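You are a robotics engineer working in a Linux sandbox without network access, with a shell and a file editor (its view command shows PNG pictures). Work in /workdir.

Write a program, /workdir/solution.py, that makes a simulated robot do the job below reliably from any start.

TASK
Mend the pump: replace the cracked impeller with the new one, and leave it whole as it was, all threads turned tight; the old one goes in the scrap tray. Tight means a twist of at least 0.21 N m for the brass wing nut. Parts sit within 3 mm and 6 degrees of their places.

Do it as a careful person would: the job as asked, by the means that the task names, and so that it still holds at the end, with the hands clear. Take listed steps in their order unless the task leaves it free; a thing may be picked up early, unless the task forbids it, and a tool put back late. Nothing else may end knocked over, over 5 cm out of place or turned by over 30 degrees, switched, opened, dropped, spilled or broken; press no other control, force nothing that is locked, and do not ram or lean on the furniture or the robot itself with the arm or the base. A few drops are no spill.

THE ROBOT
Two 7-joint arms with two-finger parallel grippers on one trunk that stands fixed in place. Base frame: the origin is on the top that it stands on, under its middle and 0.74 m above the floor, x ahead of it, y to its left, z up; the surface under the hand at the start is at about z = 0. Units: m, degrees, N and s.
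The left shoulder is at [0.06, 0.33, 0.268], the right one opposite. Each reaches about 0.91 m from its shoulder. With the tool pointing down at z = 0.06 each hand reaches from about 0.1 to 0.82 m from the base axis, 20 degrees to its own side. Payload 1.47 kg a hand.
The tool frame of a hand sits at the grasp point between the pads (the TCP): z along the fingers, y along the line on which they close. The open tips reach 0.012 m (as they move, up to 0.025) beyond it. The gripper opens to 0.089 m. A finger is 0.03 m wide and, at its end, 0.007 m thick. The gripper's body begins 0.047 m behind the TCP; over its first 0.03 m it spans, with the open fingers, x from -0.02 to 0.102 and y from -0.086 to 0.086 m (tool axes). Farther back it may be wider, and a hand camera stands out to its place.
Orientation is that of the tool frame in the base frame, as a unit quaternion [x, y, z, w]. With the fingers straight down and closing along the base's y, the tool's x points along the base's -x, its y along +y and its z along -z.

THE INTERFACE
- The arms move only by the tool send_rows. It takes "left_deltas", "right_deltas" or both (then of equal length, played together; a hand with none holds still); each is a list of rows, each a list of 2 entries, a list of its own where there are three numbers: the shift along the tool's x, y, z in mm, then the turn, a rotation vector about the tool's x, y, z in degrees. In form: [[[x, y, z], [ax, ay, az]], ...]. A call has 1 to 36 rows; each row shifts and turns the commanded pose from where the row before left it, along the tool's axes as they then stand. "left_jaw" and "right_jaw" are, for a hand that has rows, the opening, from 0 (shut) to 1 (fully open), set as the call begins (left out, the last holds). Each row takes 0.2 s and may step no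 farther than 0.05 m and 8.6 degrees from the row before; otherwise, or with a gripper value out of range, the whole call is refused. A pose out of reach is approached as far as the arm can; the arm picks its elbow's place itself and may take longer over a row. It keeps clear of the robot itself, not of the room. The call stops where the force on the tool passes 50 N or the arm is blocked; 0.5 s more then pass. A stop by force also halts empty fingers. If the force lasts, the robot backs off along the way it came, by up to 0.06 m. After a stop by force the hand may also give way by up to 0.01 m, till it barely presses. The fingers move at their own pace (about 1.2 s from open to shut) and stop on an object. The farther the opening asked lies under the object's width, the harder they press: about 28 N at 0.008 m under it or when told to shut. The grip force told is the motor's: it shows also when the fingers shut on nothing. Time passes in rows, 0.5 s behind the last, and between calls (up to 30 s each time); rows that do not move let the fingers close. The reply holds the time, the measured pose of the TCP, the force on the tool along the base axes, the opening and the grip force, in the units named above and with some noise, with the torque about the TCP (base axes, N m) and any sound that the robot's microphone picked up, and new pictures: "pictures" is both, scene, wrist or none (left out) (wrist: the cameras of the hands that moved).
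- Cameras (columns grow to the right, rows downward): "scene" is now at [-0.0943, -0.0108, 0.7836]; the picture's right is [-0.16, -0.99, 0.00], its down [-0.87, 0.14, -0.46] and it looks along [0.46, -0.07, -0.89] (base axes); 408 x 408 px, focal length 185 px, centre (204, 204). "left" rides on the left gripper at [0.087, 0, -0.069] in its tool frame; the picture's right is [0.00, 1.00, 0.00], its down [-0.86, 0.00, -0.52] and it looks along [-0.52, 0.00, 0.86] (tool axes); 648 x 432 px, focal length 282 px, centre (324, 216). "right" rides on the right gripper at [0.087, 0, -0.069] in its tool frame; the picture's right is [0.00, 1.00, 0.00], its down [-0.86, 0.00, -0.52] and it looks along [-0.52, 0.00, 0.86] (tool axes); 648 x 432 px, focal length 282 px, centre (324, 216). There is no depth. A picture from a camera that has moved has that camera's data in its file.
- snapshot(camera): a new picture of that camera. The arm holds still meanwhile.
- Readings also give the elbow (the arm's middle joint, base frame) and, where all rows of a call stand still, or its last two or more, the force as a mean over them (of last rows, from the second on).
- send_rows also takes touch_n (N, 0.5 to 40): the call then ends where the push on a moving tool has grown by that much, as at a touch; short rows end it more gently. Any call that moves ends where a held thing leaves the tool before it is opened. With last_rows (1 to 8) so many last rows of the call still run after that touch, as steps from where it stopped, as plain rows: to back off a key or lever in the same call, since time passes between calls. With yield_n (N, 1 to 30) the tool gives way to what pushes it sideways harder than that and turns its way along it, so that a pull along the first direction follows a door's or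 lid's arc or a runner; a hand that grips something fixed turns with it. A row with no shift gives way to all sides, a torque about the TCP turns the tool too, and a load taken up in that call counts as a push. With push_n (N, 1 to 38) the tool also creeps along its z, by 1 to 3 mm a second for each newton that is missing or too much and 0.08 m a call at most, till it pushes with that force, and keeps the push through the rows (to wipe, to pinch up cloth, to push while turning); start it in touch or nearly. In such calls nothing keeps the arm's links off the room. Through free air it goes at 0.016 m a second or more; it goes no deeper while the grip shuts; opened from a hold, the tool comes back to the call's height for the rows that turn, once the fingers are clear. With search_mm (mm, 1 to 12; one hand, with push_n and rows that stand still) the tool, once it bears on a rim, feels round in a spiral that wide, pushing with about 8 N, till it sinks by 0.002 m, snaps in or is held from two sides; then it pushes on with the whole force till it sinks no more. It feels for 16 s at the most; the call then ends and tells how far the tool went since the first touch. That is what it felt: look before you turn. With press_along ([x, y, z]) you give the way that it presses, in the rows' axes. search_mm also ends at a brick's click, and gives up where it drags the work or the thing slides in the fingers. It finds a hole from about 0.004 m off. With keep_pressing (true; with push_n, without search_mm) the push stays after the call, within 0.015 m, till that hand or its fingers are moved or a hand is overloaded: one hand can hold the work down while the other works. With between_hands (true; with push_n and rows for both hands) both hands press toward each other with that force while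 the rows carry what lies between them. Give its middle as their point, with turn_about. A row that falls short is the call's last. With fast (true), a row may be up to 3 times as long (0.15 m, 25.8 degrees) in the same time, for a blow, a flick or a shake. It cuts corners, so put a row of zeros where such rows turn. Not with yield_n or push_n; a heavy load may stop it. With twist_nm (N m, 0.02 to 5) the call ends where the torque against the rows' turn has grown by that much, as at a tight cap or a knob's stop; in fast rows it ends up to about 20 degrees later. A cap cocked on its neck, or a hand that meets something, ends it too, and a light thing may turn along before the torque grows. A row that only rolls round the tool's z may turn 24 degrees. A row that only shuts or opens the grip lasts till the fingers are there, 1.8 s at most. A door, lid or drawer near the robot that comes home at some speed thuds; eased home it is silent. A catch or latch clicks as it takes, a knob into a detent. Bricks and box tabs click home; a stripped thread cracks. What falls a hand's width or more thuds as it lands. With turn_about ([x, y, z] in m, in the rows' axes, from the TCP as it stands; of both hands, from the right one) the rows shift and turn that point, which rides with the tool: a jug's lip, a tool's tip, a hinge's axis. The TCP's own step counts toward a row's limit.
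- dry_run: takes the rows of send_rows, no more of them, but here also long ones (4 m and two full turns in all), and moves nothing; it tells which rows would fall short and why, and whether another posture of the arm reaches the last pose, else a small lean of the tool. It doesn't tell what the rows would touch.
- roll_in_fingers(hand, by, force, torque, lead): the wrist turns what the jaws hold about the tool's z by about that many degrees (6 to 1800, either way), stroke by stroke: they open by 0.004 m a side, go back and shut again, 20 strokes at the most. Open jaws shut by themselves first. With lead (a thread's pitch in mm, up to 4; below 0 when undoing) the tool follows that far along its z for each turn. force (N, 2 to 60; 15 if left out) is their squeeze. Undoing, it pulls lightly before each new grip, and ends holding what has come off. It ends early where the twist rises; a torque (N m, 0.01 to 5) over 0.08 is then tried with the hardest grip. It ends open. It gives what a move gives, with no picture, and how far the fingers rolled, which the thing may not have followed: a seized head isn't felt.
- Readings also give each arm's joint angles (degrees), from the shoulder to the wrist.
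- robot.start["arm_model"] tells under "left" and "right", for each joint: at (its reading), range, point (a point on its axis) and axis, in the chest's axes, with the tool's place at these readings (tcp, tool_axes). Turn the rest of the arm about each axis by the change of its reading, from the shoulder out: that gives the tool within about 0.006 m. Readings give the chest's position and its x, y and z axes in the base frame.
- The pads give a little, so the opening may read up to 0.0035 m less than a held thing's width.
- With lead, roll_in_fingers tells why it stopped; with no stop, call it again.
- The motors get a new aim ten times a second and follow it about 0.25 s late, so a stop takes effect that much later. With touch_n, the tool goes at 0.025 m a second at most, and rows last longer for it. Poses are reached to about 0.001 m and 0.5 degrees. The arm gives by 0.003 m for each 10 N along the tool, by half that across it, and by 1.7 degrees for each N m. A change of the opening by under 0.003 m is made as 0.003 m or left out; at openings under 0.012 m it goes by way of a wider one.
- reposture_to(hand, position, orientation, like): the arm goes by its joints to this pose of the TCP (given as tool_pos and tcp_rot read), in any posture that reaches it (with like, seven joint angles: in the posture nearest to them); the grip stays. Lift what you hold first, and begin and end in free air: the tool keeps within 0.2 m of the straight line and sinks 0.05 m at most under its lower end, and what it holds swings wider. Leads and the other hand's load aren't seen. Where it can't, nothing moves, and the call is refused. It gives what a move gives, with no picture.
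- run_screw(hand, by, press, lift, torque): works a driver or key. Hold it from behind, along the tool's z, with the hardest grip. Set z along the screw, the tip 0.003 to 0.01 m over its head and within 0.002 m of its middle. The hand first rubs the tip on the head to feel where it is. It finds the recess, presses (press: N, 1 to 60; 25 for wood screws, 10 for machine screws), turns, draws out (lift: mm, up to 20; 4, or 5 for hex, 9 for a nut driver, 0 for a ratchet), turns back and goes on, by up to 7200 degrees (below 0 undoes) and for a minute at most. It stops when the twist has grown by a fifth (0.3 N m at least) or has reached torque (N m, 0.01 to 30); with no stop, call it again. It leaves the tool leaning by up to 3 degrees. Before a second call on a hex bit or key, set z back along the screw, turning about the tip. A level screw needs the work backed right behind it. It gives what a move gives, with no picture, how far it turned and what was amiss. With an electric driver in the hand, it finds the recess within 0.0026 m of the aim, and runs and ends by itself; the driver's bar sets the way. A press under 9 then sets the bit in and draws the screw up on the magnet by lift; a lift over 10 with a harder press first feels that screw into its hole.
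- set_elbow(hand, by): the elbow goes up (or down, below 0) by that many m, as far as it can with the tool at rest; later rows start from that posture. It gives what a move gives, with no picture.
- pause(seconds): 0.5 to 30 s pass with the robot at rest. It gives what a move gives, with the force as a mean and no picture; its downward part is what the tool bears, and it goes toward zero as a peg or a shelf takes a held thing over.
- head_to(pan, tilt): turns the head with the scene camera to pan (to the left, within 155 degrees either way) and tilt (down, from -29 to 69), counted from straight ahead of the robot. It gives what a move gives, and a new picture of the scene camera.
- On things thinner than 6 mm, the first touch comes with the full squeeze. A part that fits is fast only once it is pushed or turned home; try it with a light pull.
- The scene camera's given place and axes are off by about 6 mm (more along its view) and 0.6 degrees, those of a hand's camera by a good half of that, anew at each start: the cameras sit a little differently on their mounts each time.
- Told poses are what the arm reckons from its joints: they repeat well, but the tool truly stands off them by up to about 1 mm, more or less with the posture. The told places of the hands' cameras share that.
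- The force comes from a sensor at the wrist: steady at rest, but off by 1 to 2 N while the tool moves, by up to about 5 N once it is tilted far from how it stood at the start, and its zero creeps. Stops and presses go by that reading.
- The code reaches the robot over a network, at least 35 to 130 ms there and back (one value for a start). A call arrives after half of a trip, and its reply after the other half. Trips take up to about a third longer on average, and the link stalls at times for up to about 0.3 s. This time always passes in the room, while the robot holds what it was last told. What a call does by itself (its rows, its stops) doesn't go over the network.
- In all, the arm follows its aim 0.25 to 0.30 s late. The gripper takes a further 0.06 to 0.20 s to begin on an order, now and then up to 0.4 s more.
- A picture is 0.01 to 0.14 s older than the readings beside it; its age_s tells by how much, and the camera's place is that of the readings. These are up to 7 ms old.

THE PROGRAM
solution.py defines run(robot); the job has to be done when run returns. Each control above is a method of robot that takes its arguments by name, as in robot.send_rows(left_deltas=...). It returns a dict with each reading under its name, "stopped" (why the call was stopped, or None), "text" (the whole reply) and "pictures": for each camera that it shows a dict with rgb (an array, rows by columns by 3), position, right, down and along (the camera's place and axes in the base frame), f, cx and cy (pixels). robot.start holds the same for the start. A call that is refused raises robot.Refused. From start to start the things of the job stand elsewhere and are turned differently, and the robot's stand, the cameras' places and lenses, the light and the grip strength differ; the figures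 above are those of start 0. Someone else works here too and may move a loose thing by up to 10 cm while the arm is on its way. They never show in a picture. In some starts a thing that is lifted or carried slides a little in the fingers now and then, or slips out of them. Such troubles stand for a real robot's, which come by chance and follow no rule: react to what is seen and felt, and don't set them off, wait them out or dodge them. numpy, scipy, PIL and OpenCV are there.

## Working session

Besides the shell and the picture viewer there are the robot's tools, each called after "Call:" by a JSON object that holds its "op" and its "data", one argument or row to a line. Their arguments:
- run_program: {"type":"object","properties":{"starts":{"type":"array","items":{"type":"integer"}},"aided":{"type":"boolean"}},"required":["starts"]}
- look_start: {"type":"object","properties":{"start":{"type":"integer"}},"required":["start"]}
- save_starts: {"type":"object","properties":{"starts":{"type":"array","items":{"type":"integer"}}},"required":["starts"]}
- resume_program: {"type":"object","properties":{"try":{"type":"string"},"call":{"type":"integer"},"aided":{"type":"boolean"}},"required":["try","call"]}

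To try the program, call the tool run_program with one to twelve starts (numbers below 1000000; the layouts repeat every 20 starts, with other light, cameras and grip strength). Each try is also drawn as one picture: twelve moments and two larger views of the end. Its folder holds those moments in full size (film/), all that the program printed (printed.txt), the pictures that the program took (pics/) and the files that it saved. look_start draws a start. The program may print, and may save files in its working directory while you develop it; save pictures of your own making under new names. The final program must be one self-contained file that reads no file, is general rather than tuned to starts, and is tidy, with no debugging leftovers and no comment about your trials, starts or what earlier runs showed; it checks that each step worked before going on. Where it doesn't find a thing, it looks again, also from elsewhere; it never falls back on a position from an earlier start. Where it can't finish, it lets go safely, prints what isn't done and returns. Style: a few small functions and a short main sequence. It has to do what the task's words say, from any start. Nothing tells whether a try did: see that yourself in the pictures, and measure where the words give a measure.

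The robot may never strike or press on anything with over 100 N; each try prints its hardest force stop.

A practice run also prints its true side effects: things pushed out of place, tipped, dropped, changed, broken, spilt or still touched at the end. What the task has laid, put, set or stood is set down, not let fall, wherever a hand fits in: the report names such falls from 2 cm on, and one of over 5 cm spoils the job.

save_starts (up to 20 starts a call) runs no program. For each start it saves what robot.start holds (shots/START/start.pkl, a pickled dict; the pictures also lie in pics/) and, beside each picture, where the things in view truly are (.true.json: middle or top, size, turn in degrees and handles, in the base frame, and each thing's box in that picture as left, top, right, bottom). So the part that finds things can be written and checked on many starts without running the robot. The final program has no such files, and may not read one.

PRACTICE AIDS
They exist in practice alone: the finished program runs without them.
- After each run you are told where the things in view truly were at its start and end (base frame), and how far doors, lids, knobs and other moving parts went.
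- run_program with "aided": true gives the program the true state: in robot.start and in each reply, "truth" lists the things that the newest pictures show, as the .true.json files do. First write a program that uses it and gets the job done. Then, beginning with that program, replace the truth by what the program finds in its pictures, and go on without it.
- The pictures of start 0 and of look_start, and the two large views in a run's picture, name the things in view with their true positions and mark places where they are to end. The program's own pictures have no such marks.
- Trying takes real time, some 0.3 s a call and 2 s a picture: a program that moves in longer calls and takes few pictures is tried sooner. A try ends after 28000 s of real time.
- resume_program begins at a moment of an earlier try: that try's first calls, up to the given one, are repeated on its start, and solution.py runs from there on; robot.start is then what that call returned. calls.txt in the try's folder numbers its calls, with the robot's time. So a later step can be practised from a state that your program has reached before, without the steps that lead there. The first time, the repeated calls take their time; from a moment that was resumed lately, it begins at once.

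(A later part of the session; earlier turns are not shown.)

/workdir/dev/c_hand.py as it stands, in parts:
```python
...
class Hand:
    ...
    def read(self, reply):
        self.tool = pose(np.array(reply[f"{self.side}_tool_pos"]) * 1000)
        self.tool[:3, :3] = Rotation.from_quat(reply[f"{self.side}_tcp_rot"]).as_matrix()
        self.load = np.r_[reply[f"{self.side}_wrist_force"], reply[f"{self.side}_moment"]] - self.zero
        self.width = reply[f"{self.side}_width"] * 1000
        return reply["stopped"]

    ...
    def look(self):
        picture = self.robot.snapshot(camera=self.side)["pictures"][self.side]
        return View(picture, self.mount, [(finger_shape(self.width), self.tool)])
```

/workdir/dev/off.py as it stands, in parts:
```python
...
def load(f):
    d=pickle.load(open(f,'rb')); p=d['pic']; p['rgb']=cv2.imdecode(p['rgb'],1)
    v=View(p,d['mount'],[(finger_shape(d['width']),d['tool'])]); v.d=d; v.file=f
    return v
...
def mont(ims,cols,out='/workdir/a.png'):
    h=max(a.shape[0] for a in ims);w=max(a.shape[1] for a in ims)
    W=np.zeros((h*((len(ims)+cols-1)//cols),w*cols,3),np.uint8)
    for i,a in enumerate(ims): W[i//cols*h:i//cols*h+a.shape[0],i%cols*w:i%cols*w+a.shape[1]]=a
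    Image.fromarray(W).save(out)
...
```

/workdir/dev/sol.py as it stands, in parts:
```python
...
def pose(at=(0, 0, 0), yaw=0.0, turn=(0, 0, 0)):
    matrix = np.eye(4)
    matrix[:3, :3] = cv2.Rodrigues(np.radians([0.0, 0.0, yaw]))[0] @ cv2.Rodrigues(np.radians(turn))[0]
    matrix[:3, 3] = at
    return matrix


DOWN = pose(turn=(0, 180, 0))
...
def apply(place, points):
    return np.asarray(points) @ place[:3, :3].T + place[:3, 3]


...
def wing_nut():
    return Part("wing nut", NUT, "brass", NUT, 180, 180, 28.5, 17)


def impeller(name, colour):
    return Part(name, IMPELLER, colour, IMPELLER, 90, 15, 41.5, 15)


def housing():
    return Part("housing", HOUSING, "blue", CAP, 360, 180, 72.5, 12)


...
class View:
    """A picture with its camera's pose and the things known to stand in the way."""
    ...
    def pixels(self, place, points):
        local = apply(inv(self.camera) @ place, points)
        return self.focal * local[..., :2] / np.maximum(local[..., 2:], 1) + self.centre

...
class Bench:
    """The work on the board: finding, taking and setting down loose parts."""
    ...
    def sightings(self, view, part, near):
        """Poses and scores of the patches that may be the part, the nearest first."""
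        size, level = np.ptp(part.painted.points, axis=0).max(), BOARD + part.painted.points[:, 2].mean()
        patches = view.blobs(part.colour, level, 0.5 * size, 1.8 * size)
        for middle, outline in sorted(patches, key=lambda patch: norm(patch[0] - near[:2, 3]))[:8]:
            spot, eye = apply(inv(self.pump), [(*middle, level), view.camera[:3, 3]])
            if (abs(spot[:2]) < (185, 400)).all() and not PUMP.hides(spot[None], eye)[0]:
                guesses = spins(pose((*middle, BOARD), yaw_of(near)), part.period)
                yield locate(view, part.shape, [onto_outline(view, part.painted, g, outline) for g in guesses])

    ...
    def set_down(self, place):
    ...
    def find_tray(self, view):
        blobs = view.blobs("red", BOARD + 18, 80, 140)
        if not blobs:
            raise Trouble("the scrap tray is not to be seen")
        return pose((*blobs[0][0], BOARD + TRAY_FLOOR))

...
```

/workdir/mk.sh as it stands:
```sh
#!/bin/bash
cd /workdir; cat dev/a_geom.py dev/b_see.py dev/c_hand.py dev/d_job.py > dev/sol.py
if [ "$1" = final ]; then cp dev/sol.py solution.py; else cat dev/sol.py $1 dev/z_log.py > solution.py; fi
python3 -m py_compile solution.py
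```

```bash
cd /workdir; grep -i 'SWEEP\|sound\|crack\b' runs/016*/log.txt | cut -c1-700
```

```text
      #23 t34 sweep <295.0 -67.4 147.5 y-88.4 t0.5> F 0.1 -0.4 0.0 Mz -0.09 w16.8 g28 e560 q-53
      #24 t35 sweep <295.0 -67.4 147.5 y-86.2 t0.5> F 0.4 0.2 -0.3 Mz -0.07 w16.8 g28 e560 q-55
      #25 t37 sweep <295.0 -67.3 147.5 y-84.2 t0.5> F 0.2 0.4 0.2 Mz -0.04 w16.8 g27 e560 q-57
      #26 t38 sweep <295.1 -67.4 147.5 y-82.1 t0.5> F -0.4 -0.7 0.8 Mz -0.05 w16.8 g28 e561 q-59
      #27 t39 sweep <295.1 -67.4 147.5 y-80.0 t0.5> F 0.5 0.5 0.0 Mz -0.05 w16.8 g28 e561 q-61
      #28 t40 sweep <295.1 -67.3 147.5 y-78.2 t0.2> F -0.8 -0.4 0.9 Mz -0.02 w16.4 g28 e561 q-62
      #29 t42 sweep <295.2 -67.4 147.5 y-76.4 t0.2> F 0.1 -0.4 0.2 Mz -0.08 w16.4 g28 e561 q-64
      #30 t43 sweep <295.2 -67.4 147.5 y-74.5 t0.2> F 0.4 0.2 0.4 Mz -0.11 w16.4 g28 e561 q-66
      #31 t44 sweep <295.2 -67.4 147.5 y-72.4 t0.2> F -0.1 -0.1 0.6 Mz -0.15 w16.4 g28 e561 q-67
      #32 t45 sweep <295.2 -67.4 147.5 y-70.4 t0.3> F -0.6 -0.5 0.9 Mz -0.16 w16.4 g28 e561 q-69
      #33 t46 sweep <295.3 -67.4 147.5 y-68.2 t0.3> F -0.2 -0.1 0.5 Mz -0.11 w16.4 g28 e561 q-72
      #34 t48 sweep <295.3 -67.4 147.5 y-66.3 t0.3> F -0.3 -0.2 0.4 Mz -0.04 w16.4 g28 e561 q-73
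      #35 t49 sweep <295.3 -67.4 147.6 y-64.2 t0.3> F 0.6 0.4 -0.1 Mz -0.1 w16.4 g28 e562 q-75
      #36 t50 sweep <295.3 -67.4 147.6 y-62.3 t0.3> F -0.1 -0.4 0.2 Mz -0.04 w16.4 g28 e562 q-77
      #37 t52 sweep <295.3 -67.4 147.6 y-60.4 t0.3> F 0.2 -0.2 0.2 Mz -0.06 w16.4 g28 e562 q-79
      #38 t53 sweep <295.4 -67.4 147.6 y-58.3 t0.3> F -0.4 -0.3 0.7 Mz -0.03 w16.4 g28 e562 q-81
      #39 t54 sweep <295.3 -67.4 147.6 y-56.3 t0.3> F 2.9 0.0 -0.1 Mz -0.01 w16.4 g28 e562 q-83
      #40 t55 sweep <295.3 -67.4 147.6 y-54.1 t0.3> F 0.2 0.1 0.2 Mz -0.05 w16.4 g28 e562 q-85
SWEEP -88:-0.10 -86:-0.08 -84:-0.05 -82:-0.06 -80:-0.06 -78:-0.03 -76:-0.09 -74:-0.12 -72:-0.16 -70:-0.17 -68:-0.12 -66:-0.05 -64:-0.11 -62:-0.05 -60:-0.07 -58:-0.04 -56:-0.02 -54:-0.06 [('g nut', -90.0), ('g nut', -72.0), ('motor', -90.0)]
      #42 t56 sweep <295.3 -67.4 147.6 y-55.9 t0.3> F 0.2 0.1 0.1 Mz 0.04 w16.4 g27 e562 q-83
      #43 t58 sweep <295.3 -67.4 147.6 y-58.0 t0.3> F 0.2 0.2 0.0 Mz 0.03 w16.4 g28 e562 q-81
      #44 t59 sweep <295.3 -67.4 147.5 y-60.0 t0.3> F 0.1 0.0 0.4 Mz 0.04 w16.4 g28 e562 q-79
      #45 t60 sweep <295.3 -67.3 147.5 y-61.8 t0.3> F 0.2 0.1 -0.1 Mz 0.06 w16.4 g28 e562 q-77
      #46 t62 sweep <295.2 -67.3 147.5 y-63.8 t0.3> F -0.1 0.2 0.1 Mz 0.05 w16.4 g28 e562 q-75
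      #47 t63 sweep <295.2 -67.4 147.5 y-65.7 t0.5> F -0.2 -0.4 0.4 Mz 0.1 w16.4 g28 e561 q-74
      #48 t64 sweep <295.2 -67.4 147.5 y-68.0 t0.3> F -0.2 0.2 0.1 Mz 0.11 w16.4 g28 e561 q-72
      #49 t65 sweep <295.2 -67.4 147.5 y-69.8 t0.3> F 0.2 0.5 0.0 Mz 0.11 w16.4 g28 e561 q-70
      #50 t66 sweep <295.1 -67.4 147.5 y-71.7 t0.3> F -0.3 0.1 -0.1 Mz 0.15 w16.4 g28 e561 q-68
      #51 t68 sweep <295.1 -67.3 147.5 y-73.7 t0.3> F 0.1 0.6 -0.2 Mz 0.1 w16.4 g28 e561 q-66
      #52 t69 sweep <295.1 -67.2 147.5 y-75.8 t0.4> F 0.0 0.4 0.4 Mz 0.11 w16.4 g28 e561 q-64
      #53 t70 sweep <295.1 -67.2 147.5 y-77.8 t0.3> F 0.4 0.4 -0.2 Mz 0.09 w16.8 g28 e561 q-62
      #54 t71 sweep <295.1 -67.2 147.5 y-79.6 t0.2> F -0.2 -0.4 0.0 Mz 0.12 w16.8 g28 e561 q-61
      #55 t73 sweep <295.0 -67.2 147.5 y-81.9 t0.3> F -0.4 -0.3 0.3 Mz 0.21 w16.8 g27 e561 q-58
      #56 t74 sweep <295.0 -67.2 147.5 y-83.7 t0.2> F -0.1 0.2 -0.1 Mz 0.12 w16.8 g28 e561 q-57
      #57 t75 sweep <295.0 -67.0 147.5 y-85.9 t0.2> F 0.3 0.7 -0.3 Mz 0.17 w16.8 g28 e561 q-55
      #58 t76 sweep <295.0 -66.9 147.5 y-87.7 t0.3> F 0.9 0.4 -0.1 Mz 0.14 w16.8 g27 e561 q-53
      #59 t78 sweep <295.0 -66.8 147.5 y-89.8 t0.3> F 0.2 -0.4 0.2 Mz 0.12 w16.8 g28 e561 q-51
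      #60 t79 sweep <295.0 -66.7 147.4 y-91.8 t0.2> F 0.9 0.6 0.0 Mz 0.1 w16.8 g28 e561 q-49
      #61 t80 sweep <295.0 -66.8 147.4 y-93.8 t0.2> F -0.1 0.1 0.3 Mz 0.11 w16.8 g28 e561 q-47
      #62 t81 sweep <295.1 -66.7 147.4 y-95.8 t0.2> F 0.2 0.4 -0.1 Mz 0.09 w16.8 g29 e561 q-45
      #63 t82 sweep <295.0 -67.0 147.4 y-98.0 t0.1> F -0.1 0.1 -0.4 Mz 0.09 w16.8 g28 e560 q-43
      #64 t84 sweep <295.0 -66.9 147.4 y-100.1 t0.1> F -0.1 0.2 0.6 Mz 0.07 w16.8 g28 e560 q-41
      #65 t85 sweep <295.1 -67.0 147.4 y-102.0 t0.1> F -0.4 -0.7 0.6 Mz 0.07 w16.8 g28 e560 q-39
      #66 t86 sweep <295.0 -67.0 147.4 y-103.9 t0.1> F 0.6 0.4 -0.4 Mz 0.08 w16.4 g28 e560 q-38
      #67 t88 sweep <295.1 -66.9 147.4 y-105.8 t0.1> F 0.1 0.2 -0.2 Mz 0.12 w16.4 g28 e560 q-36
      #68 t89 sweep <295.1 -66.9 147.4 y-107.7 t0.1> F -0.1 0.1 0.1 Mz 0.13 w16.4 g28 e560 q-34
      #69 t90 sweep <295.1 -66.9 147.4 y-109.8 t0.1> F 0.3 0.2 -0.2 Mz 0.18 w16.8 g28 e560 q-32
      #70 t91 sweep <295.1 -66.8 147.4 y-111.6 t0.2> F 0.3 0.1 0.2 Mz 0.22 w16.8 g28 e559 q-31
      #71 t92 sweep <295.1 -66.9 147.4 y-113.8 t0.3> F 0.8 3.2 -0.2 Mz 0.16 w16.8 g28 e559 q-29
      #72 t94 sweep <295.0 -67.0 147.4 y-115.6 t0.3> F 0.1 -0.1 0.1 Mz 0.14 w16.8 g28 e559 q-28
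      #73 t95 sweep <295.0 -67.0 147.4 y-117.3 t0.3> F 0.6 0.1 -0.4 Mz 0.11 w16.8 g28 e559 q-26
      #74 t96 sweep <295.0 -66.9 147.3 y-119.5 t0.3> F -0.3 0.5 0.0 Mz 0.31 w16.8 g28 e558 q-24
      #75 t98 sweep <295.0 -66.9 147.3 y-121.7 t0.3> F 0.0 -0.1 0.1 Mz 0.28 w16.8 g28 e558 q-22
      #76 t99 sweep <295.0 -66.9 147.3 y-123.5 t0.3> F 0.2 0.0 -0.1 Mz 0.35 w16.8 g28 e558 q-20
SWEEP -56:0.03 -58:0.02 -60:0.03 -62:0.05 -64:0.04 -66:0.09 -68:0.10 -70:0.10 -72:0.14 -74:0.09 -76:0.10 -78:0.08 -80:0.11 -82:0.20 -84:0.11 -86:0.16 -88:0.13 -90:0.11 -92:0.09 -94:0.10 -96:0.08 -98:0.08 -100:0.06 -102:0.06 -104:0.07 -106:0.11 -108:0.12 -110:0.17 -112:0.21 -114:0.15 -116:0.13 -117:0.10 -119:0.30 -122:0.27 -124:0.34 [('g nut', -90.0), ('g nut', -100.0), ('motor', -90.0)]
      #78 t100 sweep <295.1 -66.9 147.3 y-122.2 t0.3> F 0.1 0.3 0.0 Mz -0.09 w16.8 g28 e558 q-21
      #79 t101 sweep <295.0 -66.9 147.3 y-120.1 t0.3> F 0.0 0.4 -0.1 Mz -0.03 w16.8 g28 e558 q-23
      #80 t103 sweep <295.0 -66.9 147.3 y-118.2 t0.3> F -0.6 0.4 0.4 Mz -0.02 w16.8 g28 e559 q-25
      #81 t104 sweep <295.0 -66.9 147.3 y-116.2 t0.3> F -0.1 0.5 0.0 Mz -0.05 w16.4 g28 e559 q-27
      #82 t105 sweep <295.0 -66.9 147.3 y-114.4 t0.3> F -0.4 -0.1 0.3 Mz -0.03 w16.4 g28 e559 q-29
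      #83 t106 sweep <295.0 -66.9 147.3 y-112.6 t0.3> F 0.2 0.4 -0.2 Mz -0.15 w16.4 g28 e559 q-30
      #84 t108 sweep <295.0 -67.0 147.3 y-110.4 t0.3> F 0.5 0.9 -0.1 Mz -0.14 w16.8 g28 e559 q-32
      #85 t109 sweep <295.0 -67.0 147.3 y-108.6 t0.3> F -0.3 0.3 0.1 Mz -0.17 w16.8 g28 e559 q-34
      #86 t110 sweep <295.0 -67.0 147.3 y-106.7 t0.3> F -0.1 0.1 0.4 Mz -0.16 w16.8 g28 e559 q-36
      #87 t111 sweep <295.0 -67.0 147.3 y-104.2 t0.3> F -0.7 -0.1 0.7 Mz -0.09 w16.8 g27 e560 q-38
      #88 t113 sweep <295.0 -67.1 147.3 y-102.3 t0.3> F 0.5 0.0 0.0 Mz -0.12 w16.8 g28 e560 q-40
      #89 t114 sweep <295.0 -67.1 147.3 y-100.5 t0.4> F -0.6 0.0 0.5 Mz -0.07 w16.8 g29 e560 q-42
      #90 t115 sweep <295.0 -67.1 147.3 y-98.3 t0.4> F -0.5 0.1 0.5 Mz -0.08 w16.8 g28 e560 q-44
      #91 t116 sweep <295.0 -67.1 147.3 y-96.3 t0.3> F -0.1 0.1 0.0 Mz -0.08 w16.8 g28 e560 q-46
      #92 t118 sweep <295.0 -67.1 147.3 y-94.5 t0.4> F 0.6 0.7 -0.4 Mz -0.02 w16.8 g28 e560 q-47
      #93 t119 sweep <295.0 -67.1 147.3 y-92.4 t0.4> F 0.2 0.2 -0.2 Mz 0.0 w16.8 g28 e560 q-49
      #94 t120 sweep <295.0 -67.2 147.3 y-90.3 t0.4> F -0.2 -0.4 0.4 Mz 0.03 w16.8 g28 e560 q-51
      #95 t121 sweep <295.0 -67.2 147.3 y-88.4 t0.4> F 0.3 0.3 0.0 Mz 0.0 w16.8 g28 e560 q-53
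      #96 t123 sweep <295.0 -67.2 147.3 y-86.3 t0.4> F -0.1 -0.1 0.1 Mz -0.1 w16.4 g27 e560 q-55
      #97 t124 sweep <295.0 -67.2 147.3 y-84.3 t0.5> F -0.3 -0.2 0.3 Mz -0.07 w16.4 g28 e560 q-57
      #98 t125 sweep <295.0 -67.2 147.3 y-82.1 t0.5> F 0.2 0.1 -0.2 Mz -0.11 w16.4 g28 e561 q-59
      #99 t126 sweep <295.1 -67.3 147.3 y-80.5 t0.4> F 0.1 0.0 -0.3 Mz -0.16 w16.8 g28 e561 q-61
      #100 t128 sweep <295.1 -67.3 147.3 y-78.3 t0.2> F 0.0 -0.4 0.1 Mz -0.16 w16.8 g28 e561 q-62
      #101 t129 sweep <295.1 -67.4 147.3 y-76.4 t0.2> F -0.5 -0.4 0.5 Mz -0.17 w16.8 g28 e561 q-64
      #102 t130 sweep <295.1 -67.5 147.3 y-74.7 t0.3> F 0.3 -0.5 0.4 Mz -0.22 w16.8 g28 e561 q-66
      #103 t131 sweep <295.2 -67.5 147.3 y-72.6 t0.2> F 0.5 0.1 -0.3 Mz -0.19 w16.8 g28 e561 q-68
      #104 t132 sweep <295.2 -67.5 147.3 y-70.4 t0.2> F -0.2 -0.1 -0.1 Mz -0.22 w16.8 g28 e561 q-70
      #105 t134 sweep <295.2 -67.5 147.3 y-68.2 t0.2> F 1.0 1.4 -0.3 Mz -0.22 w16.8 g28 e561 q-72
      #106 t135 sweep <295.2 -67.5 147.3 y-66.5 t0.2> F 1.1 1.0 -0.5 Mz -0.2 w16.8 g28 e561 q-74
      #107 t136 sweep <295.3 -67.5 147.3 y-64.4 t0.3> F -0.4 -0.1 0.4 Mz -0.05 w16.8 g28 e561 q-76
      #108 t137 sweep <295.3 -67.4 147.3 y-62.1 t0.2> F 0.4 0.3 -0.2 Mz -0.09 w16.8 g28 e562 q-78
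      #109 t139 sweep <295.3 -67.4 147.3 y-60.3 t0.2> F -0.4 -0.3 0.5 Mz -0.12 w16.8 g28 e562 q-79
SWEEP -122:-0.10 -120:-0.04 -118:-0.03 -116:-0.06 -114:-0.04 -113:-0.16 -110:-0.15 -109:-0.18 -107:-0.17 -104:-0.10 -102:-0.13 -100:-0.08 -98:-0.09 -96:-0.09 -94:-0.03 -92:-0.01 -90:0.02 -88:-0.01 -86:-0.11 -84:-0.08 -82:-0.12 -81:-0.17 -78:-0.17 -76:-0.18 -75:-0.23 -73:-0.20 -70:-0.23 -68:-0.23 -66:-0.21 -64:-0.06 -62:-0.10 -60:-0.13 [('g nut', -90.0), ('g nut', -84.0), ('motor', -90.0)]
      #111 t140 sweep <295.2 -67.4 147.3 y-61.8 t0.2> F 0.2 0.8 -0.5 Mz 0.09 w16.8 g28 e562 q-78
      #112 t141 sweep <295.2 -67.4 147.3 y-63.8 t0.1> F 0.0 0.3 -0.1 Mz 0.06 w16.8 g28 e561 q-76
      #113 t142 sweep <295.2 -67.4 147.2 y-65.9 t0.1> F 0.0 0.3 -0.1 Mz 0.01 w16.8 g28 e561 q-74
      #114 t144 sweep <295.2 -67.4 147.2 y-67.7 t0.1> F 0.0 0.5 -0.4 Mz 0.02 w16.4 g28 e561 q-72
      #115 t145 sweep <295.2 -67.3 147.2 y-69.8 t0.1> F 0.1 0.0 0.2 Mz 0.14 w16.4 g28 e561 q-70
      #116 t146 sweep <295.1 -67.2 147.2 y-71.7 t0.1> F 0.3 0.4 -0.2 Mz 0.15 w16.4 g28 e561 q-68
      #117 t147 sweep <295.1 -67.1 147.2 y-73.7 t0.1> F 0.6 0.2 -0.2 Mz 0.15 w16.4 g28 e561 q-66
      #118 t149 sweep <295.1 -67.1 147.2 y-75.7 t0.1> F 0.5 0.5 -0.3 Mz 0.17 w16.4 g28 e561 q-64
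      #119 t150 sweep <295.1 -67.1 147.2 y-77.8 t0.1> F 0.0 0.1 -0.1 Mz 0.14 w16.8 g28 e561 q-62
      #120 t151 sweep <295.1 -67.1 147.2 y-79.6 t0.2> F 0.1 0.2 -0.4 Mz 0.22 w16.8 g28 e561 q-61
      #121 t152 sweep <295.0 -67.0 147.2 y-81.5 t0.1> F 0.3 0.9 -0.2 Mz 0.14 w16.8 g28 e561 q-59
      #122 t154 sweep <295.0 -66.8 147.2 y-83.8 t0.1> F 0.6 0.7 -0.4 Mz 0.16 w16.8 g28 e561 q-57
      #123 t155 sweep <295.0 -66.8 147.2 y-85.6 t0.1> F 0.4 0.5 -0.7 Mz 0.15 w16.8 g28 e561 q-55
      #124 t156 sweep <295.0 -66.7 147.2 y-87.8 t0.2> F 0.6 0.7 0.0 Mz 0.1 w16.8 g28 e561 q-53
      #125 t157 sweep <295.0 -66.7 147.2 y-89.7 t0.0> F 0.5 0.5 -0.3 Mz 0.11 w16.8 g28 e561 q-51
      #126 t159 sweep <295.0 -66.9 147.2 y-91.8 t0.2> F 0.7 2.8 -0.7 Mz 0.12 w16.8 g28 e561 q-49
      #127 t160 sweep <295.0 -67.0 147.2 y-93.8 t0.2> F 0.7 -0.3 -0.7 Mz 0.1 w16.8 g28 e560 q-47
      #128 t161 sweep <295.0 -66.8 147.1 y-95.9 t0.3> F 0.5 0.1 -0.4 Mz 0.07 w16.8 g28 e560 q-45
      #129 t162 sweep <295.1 -66.8 147.1 y-97.9 t0.2> F 0.1 0.2 -0.2 Mz 0.06 w16.8 g27 e560 q-43
      #130 t164 sweep <295.1 -66.8 147.1 y-99.8 t0.2> F 0.3 0.1 -0.2 Mz 0.03 w16.8 g28 e560 q-42
      #131 t165 sweep <295.1 -66.8 147.1 y-102.0 t0.2> F 0.4 0.4 -0.4 Mz 0.05 w16.8 g28 e560 q-40
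      #132 t166 sweep <295.1 -66.8 147.1 y-103.9 t0.2> F 0.2 0.3 -0.4 Mz 0.1 w16.4 g28 e560 q-38
      #133 t167 sweep <295.1 -66.8 147.1 y-105.7 t0.2> F 0.7 0.8 -0.4 Mz 0.09 w16.4 g28 e560 q-36
      #134 t168 sweep <295.1 -66.7 147.1 y-107.7 t0.2> F 0.4 0.2 -0.2 Mz 0.08 w16.4 g28 e560 q-34
      #135 t170 sweep <295.0 -67.0 147.1 y-109.8 t0.3> F 0.1 0.4 -0.3 Mz 0.15 w16.8 g28 e560 q-32
      #136 t171 sweep <295.0 -66.9 147.1 y-111.6 t0.3> F 1.0 0.7 -0.1 Mz 0.07 w16.8 g28 e560 q-31
      #137 t172 sweep <295.1 -66.9 147.1 y-113.6 t0.3> F 0.2 0.2 -0.2 Mz 0.12 w16.8 g28 e560 q-29
      #138 t173 sweep <295.1 -66.9 147.1 y-115.9 t0.3> F 0.0 -0.2 0.0 Mz 0.24 w16.8 g28 e559 q-26
      #139 t175 sweep <295.1 -66.8 147.1 y-117.8 t0.3> F 0.3 0.5 -0.2 Mz 0.23 w16.8 g27 e559 q-25
      #140 t176 sweep <295.1 -66.8 147.1 y-119.5 t0.4> F 0.0 0.2 -0.3 Mz 0.2 w16.8 g28 e559 q-23
      #141 t177 sweep <295.1 -67.0 146.9 y-121.6 t0.2> F 0.1 0.0 -0.2 Mz 0.32 w16.8 g28 e559 q-21
      #142 t178 sweep <295.1 -67.0 146.9 y-123.7 t0.2> F 0.4 0.2 -0.4 Mz 0.33 w16.8 g28 e559 q-19
      #143 t180 sweep <295.1 -67.0 146.9 y-125.5 t0.2> F 0.1 -0.2 0.3 Mz 0.35 w16.8 g28 e559 q-17
      #144 t181 sweep <295.1 -67.0 146.9 y-127.4 t0.3> F 0.6 2.8 -0.6 Mz 0.33 w16.8 g28 e559 q-16
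      #145 t182 sweep <295.1 -67.0 146.9 y-129.4 t0.3> F 0.3 0.0 0.0 Mz 0.27 w16.8 g28 e559 q-14
      #146 t183 sweep <295.1 -67.0 146.9 y-131.3 t0.4> F 0.2 -0.2 -0.1 Mz 0.42 w16.8 g28 e559 q-12
      #147 t185 sweep <295.1 -67.0 146.9 y-133.4 t0.3> F 0.4 -0.3 0.1 Mz 0.45 w17.2 g28 e558 q-11
      #148 t186 sweep <295.1 -67.0 146.9 y-135.3 t0.3> F 0.1 -0.8 -0.1 Mz 0.36 w17.2 g27 e557 q-9
      #149 t188 sweep <295.0 -67.0 146.9 y-137.4 t0.3> F 0.7 -0.2 -0.3 Mz 0.36 w17.2 g28 e557 q-7
      #150 t190 sweep <295.0 -67.0 146.9 y-139.1 t0.3> F 0.7 0.3 -0.4 Mz 0.4 w17.2 g27 e557 q-5
      #151 t191 sweep <294.9 -67.1 146.9 y-141.1 t0.4> F 0.5 0.2 -1.5 Mz 0.44 w17.6 g28 e557 q-4
      #152 t193 sweep <294.8 -67.1 146.9 y-143.1 t0.3> F 0.1 0.1 -0.3 Mz 0.51 w17.6 g28 e557 q-2
      #153 t194 sweep <294.6 -67.1 146.9 y-145.0 t0.3> F 0.4 0.2 -0.7 Mz 0.64 w17.6 g28 e557 q0
      #154 t195 sweep <294.3 -66.8 147.1 y-147.0 t0.4> F -2.8 -0.8 -0.2 Mz 0.58 w17.6 g29 e556 q2
      #155 t196 sweep <294.3 -66.8 147.1 y-148.9 t0.2> F -2.9 0.0 -0.5 Mz 0.66 w17.6 g28 e556 q4
      #156 t198 sweep <294.4 -66.8 147.1 y-150.8 t0.3> F -3.2 0.1 -0.2 Mz 0.67 w18.1 g28 e556 q5
      #157 t199 sweep <294.4 -66.8 147.1 y-152.7 t0.3> F -3.0 0.2 -0.3 Mz 0.66 w18.1 g28 e556 q7
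      #158 t200 sweep <294.4 -66.8 147.1 y-154.3 t0.3> F -3.2 0.2 -0.5 Mz 0.68 w18.1 g28 e556 q9
      #159 t201 sweep <294.4 -66.8 147.1 y-156.8 t0.3> F -2.8 0.4 -0.3 Mz 0.76 w18.1 g28 e556 q11
      #160 t202 sweep <294.4 -66.7 147.1 y-158.4 t0.3> F -2.8 0.0 -0.3 Mz 0.74 w18.1 g28 e556 q12
      #161 t204 sweep <294.4 -66.7 147.1 y-160.7 t0.3> F -2.6 0.6 -0.3 Mz 0.87 w18.3 g28 e555 q14
      #162 t205 sweep <294.5 -66.7 147.1 y-162.6 t0.4> F -3.1 0.1 -0.3 Mz 0.8 w18.8 g28 e555 q16
      #163 t206 sweep <294.3 -66.7 147.1 y-164.7 t0.4> F -2.5 1.3 -0.6 Mz 0.81 w19.2 g28 e555 q18
      #164 t208 sweep <294.5 -66.7 147.1 y-166.6 t0.4> F -2.2 1.3 -0.5 Mz 0.73 w20.0 g28 e555 q20
      #165 t209 sweep <294.1 -66.7 147.3 y-168.7 t0.4> F -2.8 1.3 -0.4 Mz 0.74 w20.4 g28 e554 q22
SWEEP -62:0.08 -64:0.05 -66:0.00 -68:0.01 -70:0.13 -72:0.14 -74:0.14 -76:0.16 -78:0.13 -80:0.21 -81:0.13 -84:0.15 -86:0.14 -88:0.09 -90:0.10 -92:0.11 -94:0.09 -96:0.06 -98:0.05 -100:0.02 -102:0.04 -104:0.09 -106:0.08 -108:0.07 -110:0.14 -112:0.06 -114:0.11 -116:0.23 -118:0.22 -119:0.19 -122:0.31 -124:0.32 -125:0.34 -127:0.32 -129:0.26 -131:0.41 -133:0.44 -135:0.35 -137:0.35 -139:0.39 -141:0.43 -143:0.50 -145:0.63 -147:0.57 -149:0.65 -151:0.66 -153:0.65 -154:0.67 -157:0.75 -158:0.73 -161:0.86 -163:0.79 -165:0.80 -167:0.72 -169:0.73 [('g nut', -92.0), ('g nut', -136.0), ('motor', -92.0)]
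```

```bash
cd /workdir && cat > /tmp/a.py <<'E'
import sys; sys.path.insert(0,'/workdir/dev')
from off import *
c=[]
for i in range(20):
    s=pickle.load(open('/workdir/shots/%d/start.pkl'%i,'rb'))
    for cam,h in (('right','left'),('left','right'),('scene','left')):
        v=View(s['pictures'][cam]); T=pose(np.array(s[h+'_tool_pos'])*1000)@DOWN
        u=v.pixels(T,np.array([[87,0,-69.]]))[0]; z=apply(inv(v.camera)@T,(87,0,-69))[2]
        if (abs(u-v.centre)<v.centre-15).all() and z>30: c.append((z/v.focal,i,cam,u,v,T))
c.sort(key=lambda x:x[0]); ims=[]
for z,i,cam,u,v,T in c[:2]:
    print(z,i,cam,u); h=int(120/z); x,y=u.astype(int); s=450/(2*h)
    a=cv2.resize(np.pad(v.rgb.astype(np.uint8),((200,200),(200,200),(0,0)))[y+200-h:y+200+h,x+200-h:x+200+h],(450,450),interpolation=cv2.INTER_CUBIC)
    for p in v.pixels(T,np.array([(102,yy,-69.) for yy in (-60,-40,-20,0,20,40,60)])): cv2.circle(a,tuple(((p-(x-h,y-h)+.5)*s).astype(int).tolist()),2,(255,0,255),-1)
    ims.append(a)
mont(ims,2)
E
python3 /tmp/a.py
```

```text
2.0180845819747293 18 scene [162.41 117.25]
2.27692719935851 16 scene [136.8   81.56]
```

View /workdir/a.png

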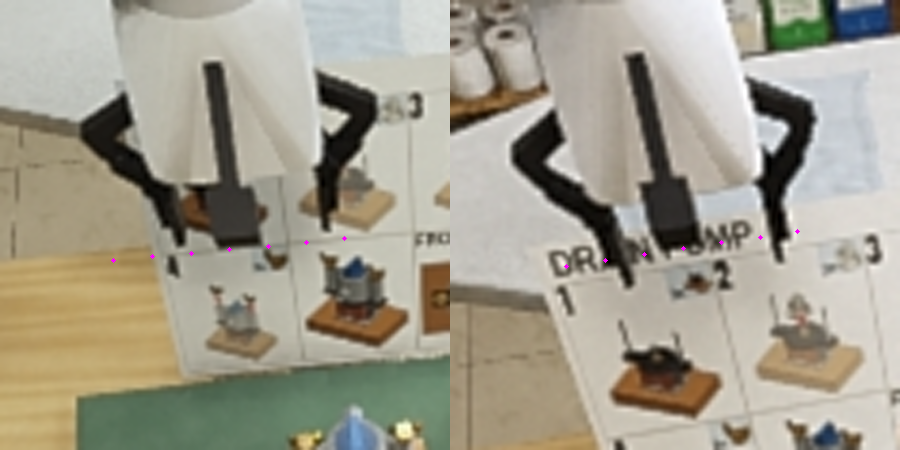

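```bash
cd /workdir && python3 - <<'E'
def sub(p,*pairs):
    s=open(p).read()
    for a,b in pairs:
        assert a in s,a
        s=s.replace(a,b)
    open(p,'w').write(s)
sub('dev/c_hand.py',('''        reply = self.robot.snapshot(camera=self.side)
        self.read(reply)
        return View(reply["pictures"][self.side], self.mount''','''        picture = self.robot.snapshot(camera=self.side)["pictures"][self.side]
        return View(picture, self.mount'''))
sub('dev/e_bench.py',("require(hand.width > part.grip_width - 4,","require(hand.width > 2,"),("ASIDES[::-1]","ASIDES"),("part.period % 360 or 1","part.period"),
("if part and hand.width < 2:","if part and hand.width <= 2:"))
s=open('dev/f_job.py').read()
sub('dev/f_job.py',("hand, tray = bench.hand, bench.find_tray()","hand = bench.hand"),("bench.set_down(tray)","bench.set_down(bench.find_tray())"),
(s[s.index('def persist'):s.index('def run')],'''def persist(bench, step, *parts):
    """Do a step; after a setback free the hand, look afresh and come from another side. False if nothing helps."""
    for attempt, heading in enumerate((0, 0, -90, -180, 0)):
        bench.heading = heading
        try:
            if attempt and bench.pump is not None:
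                bench.free_hand()
                bench.follow_pump()
            step(bench, *parts)
            return True
        except (Trouble, bench.hand.robot.Refused) as trouble:
            print(f"Setback: {trouble}")
    return False


'''),(s[s.index('        try:\n            persist'):s.index('    print("The pump is mended')],'''        if not persist(bench, step, *parts):
            persist(bench, Bench.free_hand)
            print("Not done:", "; ".join(entry[0] for entry in plan[done:]))
            return
'''))
E
cat > dev/sub.py <<'E'
def sub(p,*pairs):
    p='/workdir/dev/'+p; s=open(p).read()
    for a,b in pairs:
        assert a in s,a
        s=s.replace(a,b)
    open(p,'w').write(s)
def between(p,a,b):
    s=open('/workdir/dev/'+p).read(); i=s.index(a); return s[i:s.index(b,i+1)] if b else s[i:]
E
./mk.sh; cat > /tmp/a.py <<'E'
import sys; sys.path.insert(0,'/workdir/dev')
from off import *
class H: pass
def mk(v):
    b=Bench.__new__(Bench); b.pump=v.d['pump']; b.heading=0; b.hand=h=H(); h.travel=lambda *a:None; h.look=lambda:v; h.held=None; h.tool=v.d['tool']; h.width=v.d['width']; return b
import sol
sc=[]; L=sol.locate
def loc(*a,**k):
    r=L(*a,**k); sc.append(round(float(r[1]),2)); return r
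sol.locate=loc
for f in sorted(glob.glob('/workdir/runs/011_start2[034]/v*.pkl')+glob.glob('/workdir/runs/015*/v*.pkl')):
    d=pickle.load(open(f,'rb'))
    if d['by']=='see_on_pump':
        v=load(f); out=[]
        y=(inv(d['pump'])@d['tool'])[1,3]
        for part in ([wing_nut(47*np.sign(y))] if abs(y)>20 else [wing_nut(47),housing(),impeller('i','white',False)]):
            b=mk(v); sc.clear(); t=time.time(); r=b.on_pump(part)
            out.append('%s %s %s %.1fs'%(part.name[:4],'%.1f'%(part.place-b.seat(part))[2,3] if r else 'no',sc[:3],time.time()-t))
        print(f[-13:-4],' | '.join(out))
E
python3 /tmp/a.py
```

```text
t20/v0020 wing -0.1 [0.67, 0.47, 0.77] 0.4s
t20/v0122 wing -0.3 [0.72, 0.48, 0.78] 0.3s
t20/v0221 wing -1.2 [0.75, 0.46, 0.43] 0.3s | hous 0.1 [0.75, 0.46, 0.8] 3.7s | i no [0.75, 0.46, 0.24] 0.9s
t20/v0243 wing no [0.3, 0.66, 0.32] 0.6s | hous no [0.3, 0.66, 0.19] 7.5s | i 0.1 [0.3, 0.66, 0.79] 0.4s
t23/v0020 wing -0.0 [0.63, 0.45, 0.78] 0.3s
t23/v0123 wing -0.0 [0.7, 0.48, 0.79] 0.3s
t23/v0226 wing -0.8 [0.71, 0.44, 0.43] 0.3s | hous 0.5 [0.71, 0.44, 0.75] 3.7s | i no [0.71, 0.44, 0.24] 0.8s
t23/v0244 wing 7.4 [0.28, 0.67, 0.41] 0.6s | hous no [0.28, 0.67, 0.17] 7.6s | i 0.1 [0.28, 0.67, 0.78] 0.4s
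t24/v0020 wing 0.1 [0.65, 0.48, 0.78] 0.4s
t24/v0121 wing 0.1 [0.67, 0.47, 0.79] 0.4s
t21/v0024 wing 11.2 [0.27, 0.57, 0.64] 0.3s | hous no [0.27, 0.57, 0.17] 7.4s | i 0.2 [0.27, 0.57, 0.74] 0.4s
t21/v0100 wing no [0.27, 0.61, 0.35] 0.6s | hous no [0.27, 0.61, 0.18] 7.2s | i 0.7 [0.27, 0.61, 0.72] 0.4s
t21/v0127 wing no [0.71, 0.45, 0.36] 0.6s | hous 0.7 [0.71, 0.45, 0.75] 3.7s | i no [0.71, 0.45, 0.26] 0.7s
t21/v0226 wing -0.6 [0.69, 0.47, 0.75] 0.3s
t21/v0321 wing -0.3 [0.64, 0.46, 0.72] 0.3s
```

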